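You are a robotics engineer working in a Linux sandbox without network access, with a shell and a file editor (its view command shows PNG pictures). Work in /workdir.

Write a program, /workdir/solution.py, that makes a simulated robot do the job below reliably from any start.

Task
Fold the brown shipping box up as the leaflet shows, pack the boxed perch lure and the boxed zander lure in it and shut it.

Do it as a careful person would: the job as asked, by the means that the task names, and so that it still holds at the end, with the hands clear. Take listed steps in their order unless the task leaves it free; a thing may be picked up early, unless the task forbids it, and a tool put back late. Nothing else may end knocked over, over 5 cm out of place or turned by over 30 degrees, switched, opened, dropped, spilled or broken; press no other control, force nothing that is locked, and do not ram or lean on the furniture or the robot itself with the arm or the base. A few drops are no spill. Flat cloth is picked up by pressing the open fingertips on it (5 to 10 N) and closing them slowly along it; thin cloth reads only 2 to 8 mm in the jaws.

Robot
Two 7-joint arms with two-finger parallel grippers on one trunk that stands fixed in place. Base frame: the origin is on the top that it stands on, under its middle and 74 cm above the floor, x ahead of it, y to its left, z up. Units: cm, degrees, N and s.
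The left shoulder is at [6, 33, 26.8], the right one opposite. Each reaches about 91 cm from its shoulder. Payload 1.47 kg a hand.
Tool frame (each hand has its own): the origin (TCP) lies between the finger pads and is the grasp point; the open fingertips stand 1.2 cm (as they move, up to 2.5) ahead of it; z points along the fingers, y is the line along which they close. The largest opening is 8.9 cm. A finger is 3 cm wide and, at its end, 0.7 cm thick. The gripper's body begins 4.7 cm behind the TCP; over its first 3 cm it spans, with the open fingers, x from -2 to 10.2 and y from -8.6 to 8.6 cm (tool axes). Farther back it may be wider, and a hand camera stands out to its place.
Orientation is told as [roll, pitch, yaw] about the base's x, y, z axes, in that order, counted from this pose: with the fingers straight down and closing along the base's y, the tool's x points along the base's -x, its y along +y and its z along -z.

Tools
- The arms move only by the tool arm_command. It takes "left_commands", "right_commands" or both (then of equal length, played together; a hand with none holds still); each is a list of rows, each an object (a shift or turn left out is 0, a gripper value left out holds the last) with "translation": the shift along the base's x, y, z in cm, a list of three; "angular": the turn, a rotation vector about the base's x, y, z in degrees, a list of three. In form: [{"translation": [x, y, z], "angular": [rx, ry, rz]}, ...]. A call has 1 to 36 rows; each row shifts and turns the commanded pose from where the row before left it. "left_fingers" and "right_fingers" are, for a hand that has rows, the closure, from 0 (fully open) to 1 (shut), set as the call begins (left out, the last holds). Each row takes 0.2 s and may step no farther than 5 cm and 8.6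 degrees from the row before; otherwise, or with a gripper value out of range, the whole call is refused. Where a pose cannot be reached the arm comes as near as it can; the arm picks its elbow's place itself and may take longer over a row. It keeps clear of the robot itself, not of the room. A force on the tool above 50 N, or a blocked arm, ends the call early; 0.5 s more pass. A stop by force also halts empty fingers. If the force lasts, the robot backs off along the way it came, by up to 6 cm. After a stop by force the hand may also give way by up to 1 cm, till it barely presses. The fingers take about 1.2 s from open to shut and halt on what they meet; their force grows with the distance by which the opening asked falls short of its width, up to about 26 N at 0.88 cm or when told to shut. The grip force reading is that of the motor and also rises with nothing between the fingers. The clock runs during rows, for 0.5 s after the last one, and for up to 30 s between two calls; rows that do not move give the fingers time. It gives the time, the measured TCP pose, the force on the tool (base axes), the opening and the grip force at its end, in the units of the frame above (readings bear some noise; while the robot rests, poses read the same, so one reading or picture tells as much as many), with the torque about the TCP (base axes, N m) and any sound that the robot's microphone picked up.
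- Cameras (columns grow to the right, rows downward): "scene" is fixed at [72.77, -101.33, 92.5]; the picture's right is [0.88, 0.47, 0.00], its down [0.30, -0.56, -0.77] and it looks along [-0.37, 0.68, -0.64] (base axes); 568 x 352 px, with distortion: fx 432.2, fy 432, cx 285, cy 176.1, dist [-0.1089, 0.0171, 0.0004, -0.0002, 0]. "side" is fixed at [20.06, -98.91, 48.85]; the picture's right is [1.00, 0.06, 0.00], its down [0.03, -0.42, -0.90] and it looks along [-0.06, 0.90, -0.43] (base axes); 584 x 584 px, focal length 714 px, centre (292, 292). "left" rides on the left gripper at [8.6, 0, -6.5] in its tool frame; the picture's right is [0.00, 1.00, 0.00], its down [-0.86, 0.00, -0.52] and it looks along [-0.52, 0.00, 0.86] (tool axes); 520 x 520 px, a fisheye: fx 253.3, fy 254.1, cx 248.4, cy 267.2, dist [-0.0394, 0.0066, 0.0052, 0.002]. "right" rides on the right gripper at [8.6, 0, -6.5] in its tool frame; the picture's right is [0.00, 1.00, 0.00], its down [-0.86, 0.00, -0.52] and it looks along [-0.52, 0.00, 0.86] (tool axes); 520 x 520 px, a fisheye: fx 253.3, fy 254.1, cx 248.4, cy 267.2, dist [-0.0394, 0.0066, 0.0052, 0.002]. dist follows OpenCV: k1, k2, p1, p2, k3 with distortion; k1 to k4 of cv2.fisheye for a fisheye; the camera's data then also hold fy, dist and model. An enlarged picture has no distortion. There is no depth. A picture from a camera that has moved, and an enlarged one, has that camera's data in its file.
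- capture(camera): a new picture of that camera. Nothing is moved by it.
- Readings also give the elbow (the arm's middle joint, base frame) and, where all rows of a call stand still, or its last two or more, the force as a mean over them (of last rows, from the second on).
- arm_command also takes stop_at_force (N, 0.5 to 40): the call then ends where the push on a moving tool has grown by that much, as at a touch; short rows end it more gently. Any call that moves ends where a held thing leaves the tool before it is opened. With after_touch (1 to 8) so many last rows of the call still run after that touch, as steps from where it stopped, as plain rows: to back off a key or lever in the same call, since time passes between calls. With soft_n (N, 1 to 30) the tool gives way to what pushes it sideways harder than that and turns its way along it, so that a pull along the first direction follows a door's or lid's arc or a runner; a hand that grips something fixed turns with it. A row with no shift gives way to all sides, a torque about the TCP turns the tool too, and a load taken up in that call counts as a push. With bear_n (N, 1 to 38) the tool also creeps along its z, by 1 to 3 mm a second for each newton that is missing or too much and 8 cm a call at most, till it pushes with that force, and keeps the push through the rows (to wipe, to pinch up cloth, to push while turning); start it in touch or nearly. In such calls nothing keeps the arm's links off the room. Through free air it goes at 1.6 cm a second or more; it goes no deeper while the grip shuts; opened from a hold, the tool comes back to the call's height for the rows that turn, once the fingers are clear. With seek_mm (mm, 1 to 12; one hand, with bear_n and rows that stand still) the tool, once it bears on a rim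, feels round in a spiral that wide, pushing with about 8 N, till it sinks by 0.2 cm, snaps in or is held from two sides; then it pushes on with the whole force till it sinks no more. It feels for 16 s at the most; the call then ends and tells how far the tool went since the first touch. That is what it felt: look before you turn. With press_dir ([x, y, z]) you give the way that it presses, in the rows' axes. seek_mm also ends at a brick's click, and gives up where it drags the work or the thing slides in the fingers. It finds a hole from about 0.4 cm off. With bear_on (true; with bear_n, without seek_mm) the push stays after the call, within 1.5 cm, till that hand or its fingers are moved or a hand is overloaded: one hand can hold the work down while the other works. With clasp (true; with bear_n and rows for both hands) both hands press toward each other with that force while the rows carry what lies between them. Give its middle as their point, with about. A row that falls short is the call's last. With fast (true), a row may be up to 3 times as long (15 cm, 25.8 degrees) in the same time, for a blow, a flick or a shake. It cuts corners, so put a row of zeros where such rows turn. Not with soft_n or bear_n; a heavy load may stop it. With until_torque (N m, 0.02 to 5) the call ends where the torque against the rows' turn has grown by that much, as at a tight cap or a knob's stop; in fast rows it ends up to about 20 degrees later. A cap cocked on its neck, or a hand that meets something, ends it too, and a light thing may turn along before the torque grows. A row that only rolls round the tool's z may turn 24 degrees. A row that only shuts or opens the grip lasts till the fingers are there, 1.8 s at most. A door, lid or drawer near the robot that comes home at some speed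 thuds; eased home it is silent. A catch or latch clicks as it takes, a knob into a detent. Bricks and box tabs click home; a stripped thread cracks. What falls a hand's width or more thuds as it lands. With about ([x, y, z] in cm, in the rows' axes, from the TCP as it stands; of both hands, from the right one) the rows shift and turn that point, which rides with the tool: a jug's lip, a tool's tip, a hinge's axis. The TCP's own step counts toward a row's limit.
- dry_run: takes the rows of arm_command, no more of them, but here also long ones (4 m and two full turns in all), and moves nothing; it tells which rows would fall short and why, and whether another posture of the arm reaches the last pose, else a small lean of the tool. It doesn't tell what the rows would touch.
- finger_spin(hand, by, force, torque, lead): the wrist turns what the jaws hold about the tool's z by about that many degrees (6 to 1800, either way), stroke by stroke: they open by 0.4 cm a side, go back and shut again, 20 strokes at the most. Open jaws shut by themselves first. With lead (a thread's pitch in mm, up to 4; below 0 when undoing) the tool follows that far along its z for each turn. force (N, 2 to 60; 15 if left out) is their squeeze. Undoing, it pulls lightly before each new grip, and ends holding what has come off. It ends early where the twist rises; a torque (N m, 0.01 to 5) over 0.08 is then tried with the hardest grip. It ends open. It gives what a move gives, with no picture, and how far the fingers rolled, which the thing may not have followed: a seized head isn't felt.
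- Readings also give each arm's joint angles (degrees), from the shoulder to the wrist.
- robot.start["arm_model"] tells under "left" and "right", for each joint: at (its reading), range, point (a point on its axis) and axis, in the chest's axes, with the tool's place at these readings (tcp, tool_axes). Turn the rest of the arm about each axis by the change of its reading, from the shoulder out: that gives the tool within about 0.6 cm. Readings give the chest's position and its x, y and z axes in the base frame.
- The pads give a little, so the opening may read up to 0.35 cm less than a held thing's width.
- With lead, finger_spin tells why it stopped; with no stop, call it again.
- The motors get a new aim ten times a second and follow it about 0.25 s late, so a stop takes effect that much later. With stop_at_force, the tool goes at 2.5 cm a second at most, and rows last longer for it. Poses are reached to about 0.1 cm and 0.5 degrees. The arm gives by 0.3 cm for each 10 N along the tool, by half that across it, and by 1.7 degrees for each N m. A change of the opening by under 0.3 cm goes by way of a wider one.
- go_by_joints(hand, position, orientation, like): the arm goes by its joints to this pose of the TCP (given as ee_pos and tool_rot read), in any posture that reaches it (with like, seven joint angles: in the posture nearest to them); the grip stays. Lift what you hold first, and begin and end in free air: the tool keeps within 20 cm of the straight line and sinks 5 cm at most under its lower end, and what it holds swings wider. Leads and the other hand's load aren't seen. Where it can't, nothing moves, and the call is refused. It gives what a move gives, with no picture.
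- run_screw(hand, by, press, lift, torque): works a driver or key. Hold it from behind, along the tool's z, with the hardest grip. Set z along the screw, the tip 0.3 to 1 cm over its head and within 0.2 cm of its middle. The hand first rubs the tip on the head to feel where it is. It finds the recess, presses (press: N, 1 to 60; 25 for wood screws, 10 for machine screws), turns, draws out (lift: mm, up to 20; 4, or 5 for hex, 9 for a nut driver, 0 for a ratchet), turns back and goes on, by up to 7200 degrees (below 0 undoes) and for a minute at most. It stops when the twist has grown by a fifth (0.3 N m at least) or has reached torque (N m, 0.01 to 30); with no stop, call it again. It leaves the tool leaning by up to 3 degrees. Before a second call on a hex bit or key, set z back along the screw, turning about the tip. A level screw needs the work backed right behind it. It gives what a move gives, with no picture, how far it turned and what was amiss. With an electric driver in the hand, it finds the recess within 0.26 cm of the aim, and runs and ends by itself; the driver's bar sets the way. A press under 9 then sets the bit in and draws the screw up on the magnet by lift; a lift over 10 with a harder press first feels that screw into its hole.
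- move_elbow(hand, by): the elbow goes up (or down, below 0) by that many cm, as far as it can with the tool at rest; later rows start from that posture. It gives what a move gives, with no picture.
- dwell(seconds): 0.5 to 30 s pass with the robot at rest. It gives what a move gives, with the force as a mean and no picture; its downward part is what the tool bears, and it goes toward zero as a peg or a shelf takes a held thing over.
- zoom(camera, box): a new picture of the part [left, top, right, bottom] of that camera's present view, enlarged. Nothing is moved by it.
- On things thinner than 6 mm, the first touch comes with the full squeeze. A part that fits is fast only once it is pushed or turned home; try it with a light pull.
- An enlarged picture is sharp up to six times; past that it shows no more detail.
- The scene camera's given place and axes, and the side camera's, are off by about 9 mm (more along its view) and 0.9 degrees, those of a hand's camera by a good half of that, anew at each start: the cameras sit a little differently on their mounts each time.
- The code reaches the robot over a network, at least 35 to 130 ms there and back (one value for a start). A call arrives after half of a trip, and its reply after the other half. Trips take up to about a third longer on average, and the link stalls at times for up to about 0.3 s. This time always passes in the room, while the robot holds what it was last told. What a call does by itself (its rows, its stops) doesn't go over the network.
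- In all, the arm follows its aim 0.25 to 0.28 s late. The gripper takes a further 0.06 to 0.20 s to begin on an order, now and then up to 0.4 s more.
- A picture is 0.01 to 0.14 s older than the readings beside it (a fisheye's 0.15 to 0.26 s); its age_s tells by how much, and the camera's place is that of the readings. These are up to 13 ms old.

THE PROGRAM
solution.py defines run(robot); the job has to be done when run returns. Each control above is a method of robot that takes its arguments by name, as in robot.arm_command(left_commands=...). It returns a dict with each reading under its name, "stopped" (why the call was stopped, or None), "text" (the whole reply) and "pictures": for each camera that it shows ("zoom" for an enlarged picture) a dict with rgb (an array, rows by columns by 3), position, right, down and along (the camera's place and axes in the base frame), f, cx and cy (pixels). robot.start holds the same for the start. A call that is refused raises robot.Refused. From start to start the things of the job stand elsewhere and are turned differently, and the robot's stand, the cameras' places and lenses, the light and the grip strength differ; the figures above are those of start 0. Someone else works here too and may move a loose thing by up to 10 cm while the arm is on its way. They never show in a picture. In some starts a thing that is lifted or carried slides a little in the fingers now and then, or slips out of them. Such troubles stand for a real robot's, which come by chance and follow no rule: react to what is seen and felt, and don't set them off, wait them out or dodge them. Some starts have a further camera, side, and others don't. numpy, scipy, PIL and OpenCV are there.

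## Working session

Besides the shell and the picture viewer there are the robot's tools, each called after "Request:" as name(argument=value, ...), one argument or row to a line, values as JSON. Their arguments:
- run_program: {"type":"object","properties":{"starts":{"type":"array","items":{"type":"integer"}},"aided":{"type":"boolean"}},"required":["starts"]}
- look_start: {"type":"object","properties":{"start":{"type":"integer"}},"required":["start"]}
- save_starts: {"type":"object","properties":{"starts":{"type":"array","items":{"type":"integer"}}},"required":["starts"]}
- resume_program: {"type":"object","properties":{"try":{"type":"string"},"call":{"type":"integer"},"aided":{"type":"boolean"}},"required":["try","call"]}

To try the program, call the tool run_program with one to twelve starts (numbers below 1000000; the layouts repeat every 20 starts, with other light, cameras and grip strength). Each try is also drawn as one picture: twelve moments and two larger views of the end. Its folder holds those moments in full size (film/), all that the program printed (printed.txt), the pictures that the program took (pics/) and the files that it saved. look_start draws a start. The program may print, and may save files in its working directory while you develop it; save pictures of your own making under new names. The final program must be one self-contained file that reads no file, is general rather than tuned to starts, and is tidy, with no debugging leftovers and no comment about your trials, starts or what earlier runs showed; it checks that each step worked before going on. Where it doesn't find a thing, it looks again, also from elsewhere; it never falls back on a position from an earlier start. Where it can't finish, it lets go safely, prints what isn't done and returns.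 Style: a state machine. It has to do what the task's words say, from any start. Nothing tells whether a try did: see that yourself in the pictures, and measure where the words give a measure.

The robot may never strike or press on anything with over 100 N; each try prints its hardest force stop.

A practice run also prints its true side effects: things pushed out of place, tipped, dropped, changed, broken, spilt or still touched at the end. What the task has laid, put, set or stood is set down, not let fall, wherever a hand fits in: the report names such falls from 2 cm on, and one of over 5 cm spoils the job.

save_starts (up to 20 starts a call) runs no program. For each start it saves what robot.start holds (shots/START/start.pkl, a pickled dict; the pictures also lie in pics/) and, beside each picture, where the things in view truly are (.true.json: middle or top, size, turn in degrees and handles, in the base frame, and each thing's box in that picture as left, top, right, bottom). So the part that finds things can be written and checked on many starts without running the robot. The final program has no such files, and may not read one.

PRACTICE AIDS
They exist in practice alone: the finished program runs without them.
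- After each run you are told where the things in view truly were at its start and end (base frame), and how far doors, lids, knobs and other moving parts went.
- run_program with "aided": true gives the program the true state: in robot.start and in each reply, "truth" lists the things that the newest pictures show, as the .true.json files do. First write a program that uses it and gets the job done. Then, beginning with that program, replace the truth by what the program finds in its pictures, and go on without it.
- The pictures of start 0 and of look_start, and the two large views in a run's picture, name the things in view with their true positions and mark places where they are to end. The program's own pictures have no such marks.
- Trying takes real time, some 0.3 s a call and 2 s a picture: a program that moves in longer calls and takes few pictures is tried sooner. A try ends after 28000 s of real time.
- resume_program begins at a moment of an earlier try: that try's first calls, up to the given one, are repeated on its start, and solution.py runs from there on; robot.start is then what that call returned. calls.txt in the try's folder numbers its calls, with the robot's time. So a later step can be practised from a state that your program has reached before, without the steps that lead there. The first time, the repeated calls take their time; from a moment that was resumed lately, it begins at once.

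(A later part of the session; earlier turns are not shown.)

```bash
cd /workdir; cat dev/src/f_survey.py dev/src/g_recipes.py
```

```text
# ---------------------------------------------------------------- mapping the table

def disc(radius):
    return cv2.getStructuringElement(cv2.MORPH_ELLIPSE, (2 * radius + 1,) * 2)


def hull(cells):
    result = np.zeros(MAP_SHAPE, np.uint8)
    if cells.any():
        cv2.fillConvexPoly(result, cv2.convexHull(np.argwhere(cells)[:, ::-1].astype(np.int32)), 1)
    return result > 0


def map_table(eyes, pictures, things):
    """The table is the convex patch of its own colour round the robot's feet and the things on it."""
    bare = ndimage.binary_opening(eyes.evidence('table', pictures, 0) > 0.3, disc(1)) & (np.abs(MAP[..., 1]) < 46)
    feet = segment_distance(MAP, SHOULDER['left'] * (1, 1, 0), SHOULDER['right'] * (1, 1, 0)) < 6
    labels = ndimage.label(bare | feet | things)[0]
    return hull((labels == labels[feet][0]) & (bare | feet))


def map_leaflet(pictures, free):
    """The leaflet stands on, or hides, the largest patch of cells that the pictures show as covered with print."""
    printed = np.zeros(MAP_SHAPE, bool)
    for picture in pictures:
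        lines = cv2.dilate(cv2.morphologyEx(picture.bright, cv2.MORPH_BLACKHAT, disc(3)), disc(2))
        values, shown = picture.at(lines * cv2.erode(picture.clear, disc(4), borderValue=0), MAP)
        printed |= shown & free & (values > 0.17)
    labels, count = ndimage.label(ndimage.binary_dilation(printed, disc(5)))
    sizes = np.bincount(labels[printed], minlength=count + 1)
    return hull(printed & (labels == sizes.argmax()) & (sizes.max() > 60))


def chart(room, eyes, pictures, box, board):
    """Enters the table's edge, the leaflet and the board into the room's maps."""
    things = box.footprint(3) | board.footprint(3)
    table = map_table(eyes, pictures, things)
    feet = np.min([length((MAP - shoulder)[..., :2]) for shoulder in SHOULDER.values()], 0) < 11
    room.off_table = signed_distance(table)
    room.tall = signed_distance(map_leaflet(pictures, ndimage.binary_erosion(table, disc(2)) & ~things & ~feet))
    room.low = signed_distance(board.footprint())
    room.widen(apply(board.pose, BOARD.outlines[0])[:, 1], 4.5)
# ---------------------------------------------------------------- how each step is done
# A recipe tells a crew its poses in the axes of the thing worked on. It is rehearsed first and then played.

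WORKER, HELPER = 'worker', 'helper'
WALL = 6.1
GRIP_DEPTH = 1.3
DRAG_SHARE = 0.7


def backed(pose, distance=12):
    return pose @ shift(-distance * Z)


def beside(hinge, out):
    """Poses of an upright finger with a corner of its tip `r` out from a hinge and `z` above the table."""
    return lambda r, z, lean=0, corner=-1: finger(hinge + r * out + z * Z, out, lean, corner)


def on_panel(angle, reach):
    """Where the underside of a folded panel is, `reach` from its hinge: (out, up)."""
    c, s = cos_sin(angle)
    return reach * c + 0.15 * s, 0.15 + reach * s - 0.15 * c


def holders(away, x, y, lean):
    """Ways to hold a flat panel down from its one side: with the camera turned away, or along the panel."""
    return [finger(vec(away * x, y, 0.3), away * X, lean),
            *(finger(vec(away * 2.5, y, 0.3), v * Y, tilt=6 * away * v) for v in (1, -1))]


def lift_by_edge(crew, at, out, width, start, preload, slack):
    """Presses a fingertip against a panel's edge and takes it up along its arc till it is steep enough to be pushed."""
    r, rise = width * vec(*cos_sin(max(start, 0)))
    crew.lower(WORKER, at(r + 0.8, 0.6))
    crew.work(at(r + 0.8, -0.9), step=0.1, stop_at_force=2)
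    table = -0.9 + crew.shortfall()[2]
    r -= 0.2
    for _ in range(5):
        crew.work(at(r, table - 0.03), step=0.2, rest=2)
        missing = preload - crew.push(out)
        if missing < 1.5:
            break
        r -= np.clip(missing / 25, 0.1, 0.5)
    radius, first = math.hypot(r, rise), math.atan2(rise, r)
    angles = np.degrees(first + np.r_[0.21:2.6:0.21, 2.85:radius:0.33] / radius)
    arc = [on_panel(angle, radius + slack * max(angle - 24, 0) / 32) for angle in angles[angles < 56]]
    crew.work(*[at(r, table - rise + z) for r, z in arc])


def crease(crew, panel, hinge, out, width, top, holder, force):
    """Raises a panel and bends it on to `top` degrees; the card springs back by some two fifths of that."""
    at, start, reach = beside(hinge, out), crew.angle(panel), 0.7 * width
    crew.begin(at(width + 1.5, 10), backed(holder))
    crew.hold(holder, force)
    if start < 35:
        lift_by_edge(crew, at, out, width, start, preload=12, slack=0.25)
    else:
        crew.lower(WORKER, at(width + 0.5, reach))
    arc = [at(*on_panel(angle, reach), 8 * (angle - 90) / (top - 90)) for angle in np.linspace(90, top, 8)]
    crew.work(at(0.45 * width, reach + 0.1), at(0.25 * width, reach), *arc, step=0.6)
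    crew.wait(4)
    crew.work(*arc[-2::-1], at(1, reach), at(2.5, 5), at(3, 12), step=1.5)
    crew.move({HELPER: [backed(holder)]})


def fold_ear(crew, u, v, holder):
    """Sweeps an ear inward, then sets its side upright again."""
    side = beside(9.4 * u * X, u * X)

    def at(x, y, z=0.95):
        return finger(vec(u * x, v * (y + 0.63), z), u * X, tilt=-22 * u * v)

    def behind(angle):
        along, inward = on_panel(angle, 4.3)
        return at(9.55 - inward - PAD, 6.3 + along)

    crew.begin(at(16.5, 9.5, 9), backed(holder))
    crew.hold(holder, 22)
    crew.lower(WORKER, at(16.5, 9.5))
    crew.work(at(12, 10.2), at(10, 10.4), at(8.2, 9.9), at(6.8, 8.6), *map(behind, np.linspace(90, 154, 7)), step=1)
    crew.wait(4)
    crew.work(*map(behind, np.linspace(140, 80, 5)), at(4.5, 8.5, 9), side(2.5, 10), side(2.5, 4), step=1.4)
    crew.work(side(-0.3, 4), step=1, rest=6)
    crew.work(side(2, 4), side(3, 12), step=1.5)
    crew.move({HELPER: [backed(holder)]})


def fold_front(crew, u):
    """Raises the front wall, rolls the inner wall over the ears and presses its tabs into their slots."""
    holder, at = finger(vec(-1.5 * u, 3.2, 0.3), Y, 12, tilt=-8 * u), beside(vec(u, -6.65, 0), -Y)

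    def rolling(angle):
        reach, lean = (np.interp(angle, (0, 45, 90, 120, 150), values) for values in ((4, 3.2, 4.2, 5, 5.75), (0, 0, 30, 27, 13)))
        c, s = cos_sin(angle)
        gap = 0.15 + PAD * abs(cos_sin(lean + angle - 90)[1])
        return at(-0.7 - reach * s + gap * c, 6.25 + reach * c + gap * s, lean, corner=0)

    crew.begin(at(14.3, 10), backed(holder))
    crew.hold(holder, 34)
    lift_by_edge(crew, at, -Y, 12.8, 0, preload=7.5, slack=0)
    crew.work(at(6.3, 9.8), at(4.5, 9.5), at(3, 10), at(0.1, 10), step=0.6, rest=2)
    crew.work(*map(rolling, np.linspace(0, 150, 21)), step=0.5, angle=4, rest=2)
    crew.work(at(-2.4, 1.2, corner=1), step=0.3, angle=3)
    crew.work(*[at(r, z, corner=1) for r, z in ((-1.4, 0.8), (-1.1, 0.8), (-0.8, 0.9), (0.1, 1.2))], step=0.1, rest=3)
    crew.work(at(-3, 2.5, corner=1), at(-3, 7.5, corner=1), at(-1.15, 7.5, corner=0), step=1)
    crew.work(at(-1.15, 5.7, corner=0), step=0.15, rest=4)
    crew.work(at(-1.15, 8, corner=0), at(2, 12))
    crew.move({HELPER: [backed(holder)]})


def raise_back(crew, u):
    """Takes the lid by a wing and swings it up with the back wall."""
    holder = finger(vec(-3 * u, -2, 0.3), -Y, 6, tilt=6 * u)
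    pinch, start = backed(finger(vec(8.97 * u, 18.9, 3.9), -Y, -42), -tip_ahead(0)), max(crew.angle('back wall'), 0)

    def at(angle, back=0):
        return turn(X, angle, vec(0, 6.65, 0.15)) @ backed(pinch, back)

    crew.begin(at(start, 11), backed(holder), opening=2.6)
    crew.hold(holder, 22)
    crew.lower(WORKER, at(start))
    crew.work(at(start), opening=0, rest=3)
    crew.work(*map(at, np.linspace(start, 88, 22)))
    crew.wait(4)
    crew.work(*map(at, np.linspace(88, 52, 8)))
    crew.work(at(52), opening=2.6, rest=3)
    crew.work(at(52, 12))
    crew.move({HELPER: [backed(holder)]})


def shut_lid(crew):
    """One hand backs the front wall while the other brings the lid over; the first then tucks the flap in and presses."""
    def front(y, z, lean):
        return finger(vec(0, y, z), -Y, lean, corner=-1, opening=3)

    def under(wall, lid, lean, reach=3.8):
        y, z = WALL * vec(*cos_sin(wall)) + on_panel(wall + lid, reach)
        return finger(vec(0, 6.65 + y, z), Y, lean, corner=-1)

    def over(lid):
        return under(90, lid, max(28 - 0.4 * lid, 0))

    def on_flap(lid, flap, reach, gap=0):
        y, z = 12.25 * vec(*cos_sin(90 + lid)) + on_panel(90 + lid + flap, reach)
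        return front(6.65 + y - gap, WALL + z, 5)

    low, flap = min(crew.angle('back wall'), 45) - 11, crew.angle('flap')
    crew.begin(shift(vec(0, 3, 10)) @ under(low, 0, 42, 14), front(-8.5, 12, 25), opening=0, helper_opening=3)
    crew.lower(HELPER, front(-8, 4.8, 25))
    crew.move({HELPER: [front(-6.85, 4.8, 25)]}, step=0.5)
    crew.work(under(low, 0, 42, 14), under(low + 2, 0, 42, 10.5), step=1.5)
    crew.work(under(45, 0, 42, 10.5), under(55, 0, 42, 9.5), under(65, 0, 42, 7), under(75, 1, 38, 4.5),
              under(83, 2, 33), under(90, 3, 28), step=0.8, rest=2)
    crew.work(*map(over, np.linspace(6, 60, 17)), step=0.3, rest=8)
    crew.move({HELPER: [front(-10, 5.5, 22), front(-10, 11, 12), on_flap(60, flap - 15, 4.2, 1), on_flap(60, flap, 4.2)]},
              step=1.5, angle=5, rest=2)
    tuck = [(60, 88, 4.1), (60, 98, 3.9), (60, 110, 3.7), (63, 110, 3.5), (66, 109, 3.3), (70, 106, 3), (73, 103, 2.7)]
    crew.move({WORKER: [over(lid) for lid, _, _ in tuck] + [over(77)], HELPER: [on_flap(*each) for each in tuck]}, step=0.2, rest=2)
    crew.move({HELPER: [front(-6.6, 7.6, 8), front(-6.6, 12.5, 8), front(-4.4, 12.5, 8)]}, step=1)
    crew.move({HELPER: [front(-4.4, 9, 8)]}, step=0.4, rest=2)
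    crew.work(shift(vec(0, 2, 6)) @ over(77), shift(vec(0, 4, 10)) @ over(77), step=1)
    crew.move({HELPER: [front(-4.4, 6.3, 8)]}, step=0.2)
    crew.wait(4)
    crew.move({HELPER: [front(-4.4, 7.3, 8)]}, step=0.2)
    crew.move({HELPER: [front(-6, 16, 8)]}, step=1.5)


def case_grip(way):
    return finger(vec(0, 0, CASE[2] - GRIP_DEPTH), way * X, opening=CASE[1])


def pick_case(crew, way):
    grip = case_grip(way)
    crew.begin(backed(grip, 9), opening=6.8)
    crew.lower(WORKER, grip)
    crew.work(grip, opening=0, rest=3)
    crew.work(backed(grip, 5), step=1)


def put_case(crew, way, edge, lean):
    """Sets a case down on its back edge, the hand leaning clear of the front wall or of the case before it."""
    def at(y, z, lean=lean):
        return shift(vec(0, y, z)) @ turn(X, -lean) @ shift(-CASE[1] / 2 * Y) @ case_grip(way) @ crew.slip

    ahead = 0.4 * (edge > 3)
    crew.begin(at(edge - ahead, 9, 0), opening=None)
    crew.work(at(edge - ahead, 7.5), angle=4)
    crew.lower(WORKER, at(edge - ahead, 1.4))
    crew.work(at(edge, 0.9), at(edge, -0.3), step=0.1, stop_at_force=2)
    down = at(edge, -0.3 + crew.shortfall()[2])
    crew.work(down, opening=CASE[1] + 0.8, rest=4)
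    crew.work(backed(down, 3), step=0.5)
    crew.work(backed(down, 8), at(0, 14, 0))


def slide_box(crew, grip, way):
    """Takes the box by a raised wall and slides it over the table through the poses of `way`."""
    crew.begin(backed(grip, 9), opening=3.6)
    crew.lower(WORKER, grip)
    crew.work(grip, opening=0, rest=4)
    crew.work(*way @ grip, step=1.6, angle=6, rest=2)
    crew.work(way[-1] @ grip, opening=3.6, rest=3)
    crew.work(way[-1] @ backed(grip, 11))


def drag_blank(crew, press, offset):
    """Draws the flat blank along under a fingertip, which gains on it as it goes."""
    end = shift(offset / DRAG_SHARE) @ press
    crew.begin(backed(press))
    crew.lower(WORKER, backed(press, 0.9))
    crew.work(backed(press, 0.9), rest=6, bear_n=8, bear_on=True)
    crew.stands_on(end)
    crew.work(end, step=0.6, bear_n=8)
    crew.work(backed(end, 16))


def stand_by(crew, pose, helper=None):
    crew.begin(*[pose, helper][:1 + (helper is not None)], opening=WIDEST, helper_opening=WIDEST)


@dataclass
class Step:
    """A step, the recipes that can do it, the angles that it should leave and the limits that it is checked by."""
    name: str
    recipes: list
    leaves: dict = field(default_factory=dict)
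    limits: dict = field(default_factory=dict)
    lure: str = None
    hands: tuple = tuple(SIDE)


def side_step(side, u):
    panel = f'{side} side'
    recipes = [partial(crease, panel=panel, hinge=9.4 * u * X, out=u * X, width=WALL, top=158, holder=holder, force=22)
               for holder in holders(-u, 5, 0, 10)]
    return Step(f'raise the {panel}', recipes, {panel: 88, **{f'{side} {end} ear': -24 for end in ALONG}}, {panel: (78, 105)})


def ear_step(side, end):
    panel, u, v = f'{side} {end} ear', ACROSS[side], ALONG[end]
    recipes = [partial(fold_ear, u=u, v=v, holder=holder)
               for holder in (holders(-u, 5, 0, 10)[0], finger(vec(-3 * u, -2 * v, 0.3), -v * Y, 10))]
    return Step(f'fold the {panel} in', recipes, {panel: 87}, {panel: (75, 105)})


def wing_step(side, u):
    panel = f'{side} wing'
    recipes = [partial(crease, panel=panel, hinge=vec(8.97 * u, 20.85, 0), out=u * X, width=5.28, top=162, holder=holder, force=26)
               for holder in holders(-u, 3.5, 19.5, 12)]
    return Step(f'crease the {panel}', recipes, {panel: 92}, {panel: (82, 110)})


def flap_step():
    recipes = [partial(crease, panel='flap', hinge=vec(-2 * u, 25.05, 0), out=Y, width=5.25, top=138,
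                       holder=finger(vec(0.5 * u, 16.5, 0.3), u * X, tilt=18 * u), force=26) for u in (1, -1)]
    return Step('crease the flap', recipes, {'flap': 77}, {'flap': (60, 110)})


def pack_step(lure, edge, lean):
    return Step(f'pack the {lure} lure', [partial(put_case, way=way, edge=edge, lean=lean) for way in (1, -1)], lure=lure)


def stages():
    """The job's stages in their order; the steps within a stage may come in any order."""
    return [[side_step(side, u) for side, u in ACROSS.items()],
            [ear_step(side, end) for side in ACROSS for end in ALONG],
            [Step('fold the front wall', [partial(fold_front, u=u) for u in (1, -1)],
                  {'front wall': 90, 'wall top': 86, 'inner wall': 94}, {'front wall': (82, 98), 'inner wall': (80, 105)})],
            [*(wing_step(side, u) for side, u in ACROSS.items()), flap_step()],
            [Step('raise the back wall', [partial(raise_back, u=u) for u in (1, -1)], {'back wall': 39}, {'back wall': (28, 100)})],
            [pack_step('perch', 0.2, 20)],
            [pack_step('zander', 5.5, 15)],
            [Step('shut the lid', [shut_lid], {'back wall': 90, 'lid': 90, 'flap': 90}, {'lid': (84, 98), 'back wall': (82, 98)})]]
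```

```bash
cd /workdir; cat dev/src/h_planner.py
```

```text
# ---------------------------------------------------------------- planning

class Rehearsal:
    """A crew that only notes the poses that a recipe goes through and the spots that need the table under them."""
    slip = np.eye(4)

    def __init__(self, thing):
        self.thing, self.moments, self.spots = thing, [], []

    def angle(self, panel):
        return self.thing.angles.get(panel, 0)

    def begin(self, *poses, opening=0, helper_opening=0):
        self.moments, self.openings = [np.array(poses)], (opening, helper_opening if len(poses) > 1 else WIDEST)

    def move(self, ways, **_):
        self.moments += side_by_side([ways.get(role, [pose]) for role, pose in zip((WORKER, HELPER), self.moments[-1])])

    def work(self, *poses, opening=None, **options):
        return self.move({WORKER: poses}, opening=None if opening is None else {WORKER: opening}, **options)

    def lower(self, role, pose):
        if self.move({role: [pose]}, step=1, stop_at_force=6):
            raise Setback('a hand met something on its way down')

    def hold(self, pose, force):
        self.lower(HELPER, backed(pose, 0.9))
        self.move({HELPER: [backed(pose, 0.9)]}, rest=8, bear_n=force, bear_on=True, press_dir=[0, 0, -1])
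        self.stands_on(pose)

    def stands_on(self, pose):
        self.spots.append(position(backed(pose, -tip_ahead(0))))

    def wait(self, seconds):
        pass

    def push(self, direction):
        return np.inf

    def shortfall(self):
        return np.zeros(3)


def rehearse(recipe, thing):
    rehearsal = Rehearsal(thing)
    recipe(rehearsal)
    rehearsal.moments = thinned(filled_in(rehearsal.moments * (1 + (len(rehearsal.moments) == 1)), 2, 6), 2, 6)
    return rehearsal


@dataclass
class Plan:
    """A recipe with its hands (worker first) and, for each, the posture, pose and opening to begin with."""
    recipe: object
    hands: tuple
    joints: tuple
    poses: tuple
    openings: tuple
    score: float


class Planner:
    """Finds hands and postures for a recipe, and places where the box leaves room for the next steps."""

    def __init__(self, hands, room):
        self.hands, self.room = hands, room
        self.posts = np.minimum(stand_distance(MAP), stand_distance(MAP + 10 * Z))
        self.failed = []

    def arm_room(self, hand, joints, picking=False):
        balls = arm_balls(hand, joints)
        return np.min([joint_room(joints), own_room(balls), self.room.clearance(balls, picking)], 0), balls

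    def support(self, poses, spots):
        return (-on_map(self.room.off_table, apply(poses, vec(*spots))) - 2).min(-1) if spots else np.full(poses.shape[:-2], 9.)

    def parking(self, hand):
        """Postures out of the way, with the camera on the middle of the table."""
        poses = [finger(vec(x, y * SIDE[hand], z), unit(vec(ahead, SIDE[hand], 0)))
                 for x, y, z, ahead in ((36, 29, 26, 0.5), (36, 33, 33, -1), (44, 32, 33, 0.5))]
        joints = np.array([joints_for(hand, pose, swivel, 1) for pose in poses for swivel in (20, 40)])
        return joints[self.arm_room(hand, joints)[0] > 0]

    def cast(self, recipes, thing, workers=tuple(SIDE), needed=0.):
        """The best plan for any of the recipes with the thing where it lies, or None."""
        plans = []
        for rank, recipe in enumerate(recipes):
            rehearsal = rehearse(recipe, thing)
            ways = (thing.pose @ rehearsal.moments).swapaxes(0, 1)
            if self.support(thing.pose, rehearsal.spots) < needed:
                continue
            for worker in workers:
                hands = (worker, OTHER[worker])
                first = self.tracks(worker, ways[0], thing.shape is CARD, needed)
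                if not len(first[0]):
                    continue
                second = self.tracks(hands[1], ways[1] if len(ways) > 1 else None, False, needed)
                for (joints, balls, merit), (others, other_balls, other_merit) in itertools.product(zip(*first), zip(*second)):
                    room = mutual_room(balls, other_balls, len(ways) > 1).min()
                    if room > needed:
                        poses = (ways[0, 0], ways[1, 0] if len(ways) > 1 else tool_pose(hands[1], others))
                        plans.append(Plan(recipe, hands, (joints, others), poses, rehearsal.openings,
                                          min(room, 3) + merit + other_merit - 0.01 * rank))
        return max(plans, key=lambda plan: plan.score, default=None)

    def plan(self, step, box, needed=0.):
        return self.cast(step.recipes, box, step.hands, needed) if self.suits(step, box, box.place) else None

    def tracks(self, hand, way, picking, needed):
        """The first postures from which a hand gets through a way (or stands by), its balls along it and a merit of each."""
        joints = self.parking(hand) if way is None else postures(hand, way[0])
        if not len(joints):
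            return [], [], []
        joints = joints[:, None] if way is None else follow(hand, joints, way)
        room, balls = self.arm_room(hand, joints, picking)
        room, first = np.minimum(room, wrist_room(joints)).min(1), joints[:, 0]
        merit = np.minimum(room, 3) - 2 * (first[:, 5] < 0) - length(first - self.hands.joints(hand)) / 200
        return first[room > needed], balls[room > needed], merit[room > needed]

    def estimate(self, recipes, box, places, workers=tuple(SIDE)):
        """Roughly, the room (up to 3 cm) that the best of the recipes leaves with the box at each of many places."""
        best, poses = np.zeros(len(places)), placed(places)
        for recipe in recipes:
            rehearsal = rehearse(recipe, box)
            moments, support = thinned(rehearsal.moments, 6, 20), self.support(poses, rehearsal.spots)
            for wrists, worker in itertools.product(itertools.product((1, -1), repeat=moments.shape[1]), workers):
                room, before = np.minimum(support, 3 if min(wrists) > 0 else 1.2), np.full((2, len(places), 7), np.nan)
                for moment in moments:
                    arms = np.zeros((2, len(places), len(BALLS), 3))
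                    for k, (hand, pose, wrist) in enumerate(zip((worker, OTHER[worker]), moment, wrists)):
                        live = np.flatnonzero(room > best)
                        joints = joints_for(hand, poses[live] @ pose, 35, wrist)
                        own, arms[k, live] = self.arm_room(hand, joints)
                        own = np.minimum(own, wrist_room(joints))
                        if k:
                            own = np.minimum(own, mutual_room(*arms[:, live], True))
                        room[live] = np.minimum(room[live], np.where((np.abs(joints - before[k, live]) > 90).any(1), 0, own))
                        before[k, live] = joints
                best = np.maximum(best, room)
        return best

    def box_room(self, box, places):
        """How clear the box is of everything at each place, and how far its flat parts reach under the robot's feet."""
        local, poses = box.shape.surface(box.angles, 3.5)[0], placed(places)
        points, now = apply(poses, local), apply(box.pose, local)
        posts = on_map(self.posts, points)
        room = np.minimum(on_map(np.minimum(self.room.tall, self.room.low), points) - 1.5, np.where(local[:, 2] > 1, posts - 2, 9))
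        lowest, highest = np.minimum((-20, self.room.span[0]), now.min(0)[:2]), np.maximum((99, self.room.span[1]), now.max(0)[:2])
        room = np.minimum(room, np.minimum(points[..., :2] - lowest, highest - points[..., :2]).min(2)).min(1)
        return np.minimum(room, self.support(poses, [(0, 7, 0), (-3, -2, 0), (3, -2, 0)]) - 1), np.maximum(0.5 - posts.min(1), 0)

    def suits(self, step, box, places):
        """Whether at each place the panels that the step raises are free of the robot's feet, and it has not failed there twice."""
        before, after = (BLANK.surface(angles, 3.5)[0] for angles in (box.angles, {**box.angles, **step.leaves}))
        raised = np.concatenate([before, after])[np.tile(length(after - before) > 1, 2)]
        free = on_map(self.posts, apply(placed(places), raised)).min(-1, initial=9) > 1
        near = [(length((places - place)[..., :2]) < 4) & (np.abs(wrap((places - place)[..., 2])) < 15)
                for name, place in self.failed if name == step.name]
        return free & (np.sum(near, 0) < 2)

    def gains(self, stages, box, places):
        """For each place, how many of the next steps seem to fit there, with a little extra for spare room."""
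        gain, live = np.zeros(len(places)), np.arange(len(places))
        for stage in stages:
            rooms = np.array([self.estimate(step.recipes, box, places[live], step.hands) * self.suits(step, box, places[live])
                              for step in stage])
            gain[live] += ((rooms > 0.7) * (0.7 + 0.1 * rooms)).sum(0)
            live = live[(rooms > 0.7).all(0)]
            box = box.changed(**{panel: angle for step in stage for panel, angle in step.leaves.items()})
            if not len(live):
                break
        return gain

    def relocation(self, stages, box):
        """A plan that takes the box toward a better place for the next steps, and the place where it leaves it."""
        grips = [finger(vec(x, y, 3.1), way * along) for panel, x, y, along in
                 (('inner wall', 0, -6.3, X), ('right side', 9.4, 0, Y), ('left side', -9.4, 0, Y))
                 if 75 < box.angles.get(panel, 0) < 105 for way in (1, -1)]
        axes = [3 * np.arange(min((low - at) // 3, 0), max((high - at) // 3, 0) + 1) for at, low, high in zip(box.place, (12, -27), (48, 30))]
        offsets = block(*axes, np.arange(0, 360, 10) if grips else [0])
        places, start = box.place + offsets, np.argmin(length(offsets))
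        room, under = self.box_room(box, places)
        passable = room > min(room[start], 0) - 0.3
        if grips:
            passable[passable] = self.estimate([partial(stand_by, pose=grip) for grip in grips], box, places[passable]) > 0.5
        toll = 1 + np.maximum(3 - room, 0) ** 2 / 2 + under
        passable[start] = True
        costs, _ = cheapest_ways(offsets, np.where(passable, toll, np.inf), start)
        goals = np.flatnonzero(np.isfinite(costs) & (room > 0) & (costs > 0))
        gains = self.gains(stages, box, places[goals])
        ranked = goals[np.argsort(0.006 * costs[goals] + 0.3 * under[goals] - gains - 100 * (gains > 0))][:min(40, (gains > 0).sum())]
        for goal in ranked:
            if not any(self.plan(step, box.changed(places[goal]), 0.5) for step in stages[0]):
                continue
            for _ in range(4):
                costs, before = cheapest_ways(offsets, np.where(passable, toll, np.inf), start)
                if not np.isfinite(costs[goal]):
                    break
                way = [goal]
                while way[0] != start:
                    way.insert(0, before[way[0]])
                for count in sorted({math.ceil(min(len(way) - 1, 99 if grips else 4) * share) for share in (1, 0.8, 0.6, 0.45, 0.3, 0.15)})[::-1]:
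                    plan = self.cast(self.shoves(box, places[way[1:count + 1]], grips), box)
                    if plan:
                        return plan, places[way[count]]
                passable[way[1]] = False
        raise Stuck('there is no place for the box where the arms can do the next step')

    @staticmethod
    def shoves(box, places, grips):
        """The recipes that take the box through these places."""
        way = np.linalg.inv(box.pose) @ placed(places)
        if grips:
            return [partial(slide_box, grip=grip, way=way) for grip in grips]
        offset = position(way[-1])
        return [partial(drag_blank, press=finger(vec(x, y, 0.3) - offset * (1 / DRAG_SHARE - 1) / 2, out), offset=offset)
                for x, y in ((0, 0), (0, 10), (0, -10), (9, 0), (-9, 0), (0, 19)) for out in (X, Y, -X, -Y)]


def cheapest_ways(offsets, toll, start):
    """Dijkstra's search over a grid of places that wraps round in yaw; a toll per place weighs the way through it."""
    shape = [len(np.unique(axis)) for axis in offsets.T]
    numbers = np.pad(np.arange(len(offsets)).reshape(shape), ((1, 1), (1, 1), (0, 0)), mode='edge')
    here = np.arange(len(offsets))
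    pairs = np.unique(np.concatenate([np.column_stack([here, np.roll(numbers, step, (0, 1, 2))[1:-1, 1:-1].ravel()])
                                      for step in itertools.product((-1, 0, 1), repeat=3)]), axis=0)
    a, b = pairs[np.isfinite(toll[pairs]).all(1) & (pairs[:, 0] != pairs[:, 1])].T
    weights = length(wrap(offsets[a] - offsets[b]) * (1, 1, 0.2)) * (toll[a] + toll[b]) / 2
    return dijkstra(sparse.csr_matrix((weights, (a, b)), (len(offsets),) * 2), indices=start, return_predecessors=True)
```

```bash
cd /workdir; cat dev/src/i_job.py
```

```text
# ---------------------------------------------------------------- the job

class Crew(Rehearsal):
    """Plays a recipe with the robot's hands."""

    def __init__(self, job, plan, thing):
        super().__init__(thing)
        self.job, self.hands, self.slip = job, job.hands, job.slip
        self.hand = dict(zip((WORKER, HELPER), plan.hands))

    def begin(self, *poses, **openings):
        self.move({role: [pose] for role, pose in zip(self.hand, poses)}, step=1.5)

    def move(self, ways, opening=None, **options):
        self.asked = next(iter(ways.values()))[-1]
        return self.hands.move({self.hand[role]: self.thing.pose @ np.array(way) for role, way in ways.items()},
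                               opening={self.hand[role]: width for role, width in (opening or {}).items()}, **options)

    def hold(self, pose, force):
        super().hold(pose, force)
        if self.hands.force(self.hand[HELPER])[2] < force / 2:
            raise Setback('the holding finger found nothing to bear on')
        self.job.confirm(self.thing, self.hand[WORKER])

    def wait(self, seconds):
        self.hands.wait(seconds)

    def push(self, direction):
        return self.hands.force(self.hand[WORKER]) @ self.thing.pose[:3, :3] @ direction

    def shortfall(self):
        return position(np.linalg.inv(self.thing.pose) @ self.hands.aim[self.hand[WORKER]]) - position(self.asked)


TABLE = Thing('table', BOARD, np.zeros(3))
SURVEY = [((33, 19, 29), (1, 0, 0), 0), ((30, 15, 29), (-0.9, -0.44, 0), -28)]


class Job:
    """The state machine: each state is a method that returns the next one."""

    def __init__(self, robot):
        self.hands = Hands(robot)
        self.room = Room(self.hands)
        self.eyes = Eyes(self.hands, self.room)
        self.planner = Planner(self.hands, self.room)
        self.stages, self.step, self.plan = stages(), None, None
        self.box = self.board = None
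        self.lures, self.packed, self.carrier, self.slip = {}, set(), None, np.eye(4)
        self.tries = Counter()

    def run(self):
        state = self.survey
        while state:
            try:
                state = state()
            except Setback as setback:
                print(f'Setback: {setback}.')
                state = self.recover
            except Stuck as reason:
                print(f'Cannot go on: {reason}.')
                state = self.finish

    def count(self, what, limit):
        self.tries[what] += 1
        if self.tries[what] > limit:
            raise Stuck(f'too many tries to {what}')

    def is_done(self, step):
        if step.lure:
            return step.lure in self.packed
        return all(low <= self.box.angles.get(panel, 0) <= high for panel, (low, high) in step.limits.items())

    def left_to_do(self):
        stages = [[step for step in stage if not (self.box and self.is_done(step))] for stage in self.stages]
        return [stage for stage in stages if stage]

    # ------------------------------------------------------------ states

    def survey(self):
        """Looks the table over with both hands and finds the blank, the board, the leaflet and the table's edge."""
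        self.count('survey the table', 3)
        pictures = []
        for point, out, lean in SURVEY:
            left, right = (finger(vec(*point) * (1, side, 1), unit(vec(*out) * (1, side, 1)), lean) for side in (1, -1))
            self.approach(self.planner.cast([partial(stand_by, pose=left, helper=right)], TABLE, ['left']))
            pictures += self.eyes.look()
        self.eyes.learn_table_colour(pictures)
        box = self.eyes.search(Thing('box', BLANK), pictures)
        if box is None or self.eyes.quality(box, pictures)[0] < 0.5:
            raise Setback('the blank was not found')
        self.box = self.eyes.fit(box, pictures, reaches=(0.7, 0.4, 0.4, 0.3), learn=True)
        self.board = self.eyes.search(Thing('box', BOARD), pictures, ~self.box.footprint(1))
        chart(self.room, self.eyes, pictures, self.box, self.board)
        return self.choose

    def choose(self):
        """Picks the next step that can be done with the box where it is."""
        stages = self.left_to_do()
        if not stages:
            return self.finish
        first = stages[0][0]
        if first.lure and first.lure not in self.lures:
            self.step = first
            return self.find_lure
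        options = [(self.planner.plan(step, self.box), step) for step in stages[0]]
        self.plan, self.step = max(options, key=lambda option: option[0].score if option[0] else -np.inf)
        if self.plan is None:
            return self.relocate
        return self.pick if self.step.lure else self.fold

    def relocate(self):
        self.count('move the box', 30)
        self.step = None
        plan, place = self.planner.relocation(self.left_to_do(), self.box)
        self.play(plan, self.box)
        self.box.place = place
        self.track(self.box, self.eyes.look())
        return self.choose

    def fold(self):
        self.count(self.step.name, 6)
        self.play(self.plan, self.box)
        self.box.angles.update(self.step.leaves)
        return self.inspect

    def inspect(self):
        pictures = self.eyes.look()
        self.track(self.box, pictures)
        self.box = self.eyes.measure(self.box, pictures, self.step.limits)
        if self.is_done(self.step):
            print(f'Done: {self.step.name}.')
        else:
            print(f'Not done yet: {self.step.name}.')
            self.planner.failed.append((self.step.name, self.box.place))
        return self.choose

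    def find_lure(self):
        """Looks at the board from one side after another till the lure shows."""
        name = self.step.lure
        self.count(f'find the {name} lure', 8)
        self.view(self.board, self.tries[f'find the {name} lure'])
        pictures = self.eyes.look()
        lure = self.eyes.search(Thing(name, CARD, level=BOARD_TOP), pictures)
        if lure is None or self.eyes.quality(lure, pictures)[0] < 0.4:
            return self.find_lure
        self.lures[name] = lure
        self.step.hands = [hand for hand in SIDE if self.planner.cast(PICKS, lure, [hand])]
        if not self.step.hands:
            raise Stuck(f'no hand reaches the {name} lure')
        return self.choose

    def pick(self):
        self.count(self.step.name, 8)
        hand, lure = self.plan.hands[0], self.lures.pop(self.step.lure)
        self.play(self.planner.cast(PICKS, lure, [hand]), lure)
        if abs(self.hands.opening(hand) - CASE[1]) > 0.6:
            raise Setback('the lure is not in the hand')
        self.carrier = hand
        return self.put

    def put(self):
        self.play(self.planner.cast(self.step.recipes, self.box, [self.carrier]), self.box)
        self.carrier = None
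        self.eyes.look()
        self.packed.add(self.step.lure)
        return self.choose

    def recover(self):
        """Lets go, lifts the hands and looks at the box anew."""
        self.count('recover', 25)
        self.withdraw()
        if self.box is None:
            return self.survey
        self.track(self.box, self.eyes.look())
        return self.inspect if self.step and not self.step.lure else self.choose

    def finish(self):
        try:
            self.withdraw()
        except Setback as setback:
            print(f'The hands could not be lifted: {setback}.')
        left = [step.name for stage in self.left_to_do() for step in stage]
        print(f'Not done: {"; ".join(left)}.' if left else 'The box is folded, packed and shut.')

    # ------------------------------------------------------------ what the states share

    def withdraw(self):
        self.hands.wait(0.5)
        for hand in SIDE:
            pose = self.hands.aim[hand] = self.hands.pose(hand)
            if 0.15 < self.hands.opening(hand) < 1.5:
                self.hands.open({hand: 3})
            if pose[2, 3] < 16:
                self.hands.move({hand: [shift((17 - pose[2, 3]) * Z) @ pose]}, step=1.2)

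    def view(self, thing, number):
        """Brings a hand's camera over a thing, from another side for each `number`."""
        for turned in (0, 40, -40, 80, -80, 120, -120, 160):
            outs = [turn(Z, 100 * number + turned + side)[:3, 0] for side in (0, 180)]
            plan = self.planner.cast([partial(stand_by, pose=finger(d * out + 19 * Z, out)) for out in outs for d in (2, 7)], thing, needed=0.5)
            if plan:
                return self.approach(plan)
        raise Setback('no hand can be brought to look there')

    def track(self, thing, pictures):
        """Finds the thing again, near its last place or else anywhere."""
        found = self.eyes.fit(thing, pictures)
        if self.eyes.quality(found, pictures)[0] < 0.4:
            found = self.eyes.search(thing, pictures)
            if found is None or self.eyes.quality(found, pictures)[0] < 0.4:
                raise Setback(f'the {thing.name} was not found')
        thing.place = found.place

    def confirm(self, thing, *cameras):
        """Takes a last look before a thing is touched."""
        before = thing.place
        self.track(thing, self.eyes.look(*cameras))
        if length(wrap(thing.place - before) * (1, 1, 0.3)) > 2:
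            raise Setback(f'the {thing.name} has moved')

    def play(self, plan, thing):
        self.approach(plan)
        self.confirm(thing)
        plan.recipe(Crew(self, plan, thing))

    def approach(self, plan):
        """Takes both hands to where a plan begins, one after the other, parking them first if they are in each other's way."""
        if plan is None:
            raise Setback('the arms cannot reach there')
        widths = {hand: width for hand, width in zip(plan.hands, plan.openings) if width is not None}
        goals = [(hand, joints, pose) for hand, joints, pose in zip(plan.hands, plan.joints, plan.poses)]
        parks = [(hand, joints, None) for hand in SIDE if hand != self.carrier for joints in self.planner.parking(hand)[::2]]
        detours = [[]] + [[park] for park in parks] + [[a, b] for a, b in itertools.permutations(parks, 2) if a[0] != b[0]]
        for detour, order in itertools.product(detours, (goals, goals[::-1])):
            at, legs = {hand: self.hands.joints(hand) for hand in SIDE}, []
            for n, (hand, joints, pose) in enumerate(detour + order):
                clearance = partial(self.clearance, hand, at[OTHER[hand]])
                if np.abs(joints - at[hand]).max() < 1.5:
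                    continue
                if n <= len(detour) and mutual_room(arm_balls(hand, joints), arm_balls(OTHER[hand], at[OTHER[hand]]), False) < 0:
                    break
                waypoints = route(hand, at[hand], joints, clearance)
                if waypoints is None:
                    break
                legs.append((hand, waypoints, pose))
                at[hand] = joints
            else:
                self.hands.open({hand: min(width, self.hands.opening(hand)) for hand, width in widths.items()})
                for leg in legs:
                    travel(self.hands, *leg)
                return self.hands.open(widths)
        raise Setback('no free way was found for the arms')

    def clearance(self, hand, other_joints, joints):
        """How clear an arm on its way is of the room, the table, the other arm and the box."""
        room, balls = self.planner.arm_room(hand, joints)
        low, radius = balls[..., WRIST_AND_HAND, :], RADIUS[WRIST_AND_HAND]
        if hand == self.carrier:
            low = np.concatenate([low, apply(tool_pose(hand, joints), vec((5.5, 0, 2), (-5.5, 0, 2)))], -2)
            radius = np.r_[radius, 2, 2]
        gaps = low[..., 2] - 3.5
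        if self.box:
            gaps = np.minimum(gaps, cKDTree(apply(self.box.pose, BLANK.surface(self.box.angles)[0])).query(low)[0] - 1)
        return np.min([room, (gaps - radius).min(-1), mutual_room(balls, arm_balls(OTHER[hand], other_joints), False)], 0)


PICKS = [partial(pick_case, way=way) for way in (1, -1)]


def run(robot):
    Job(robot).run()
```

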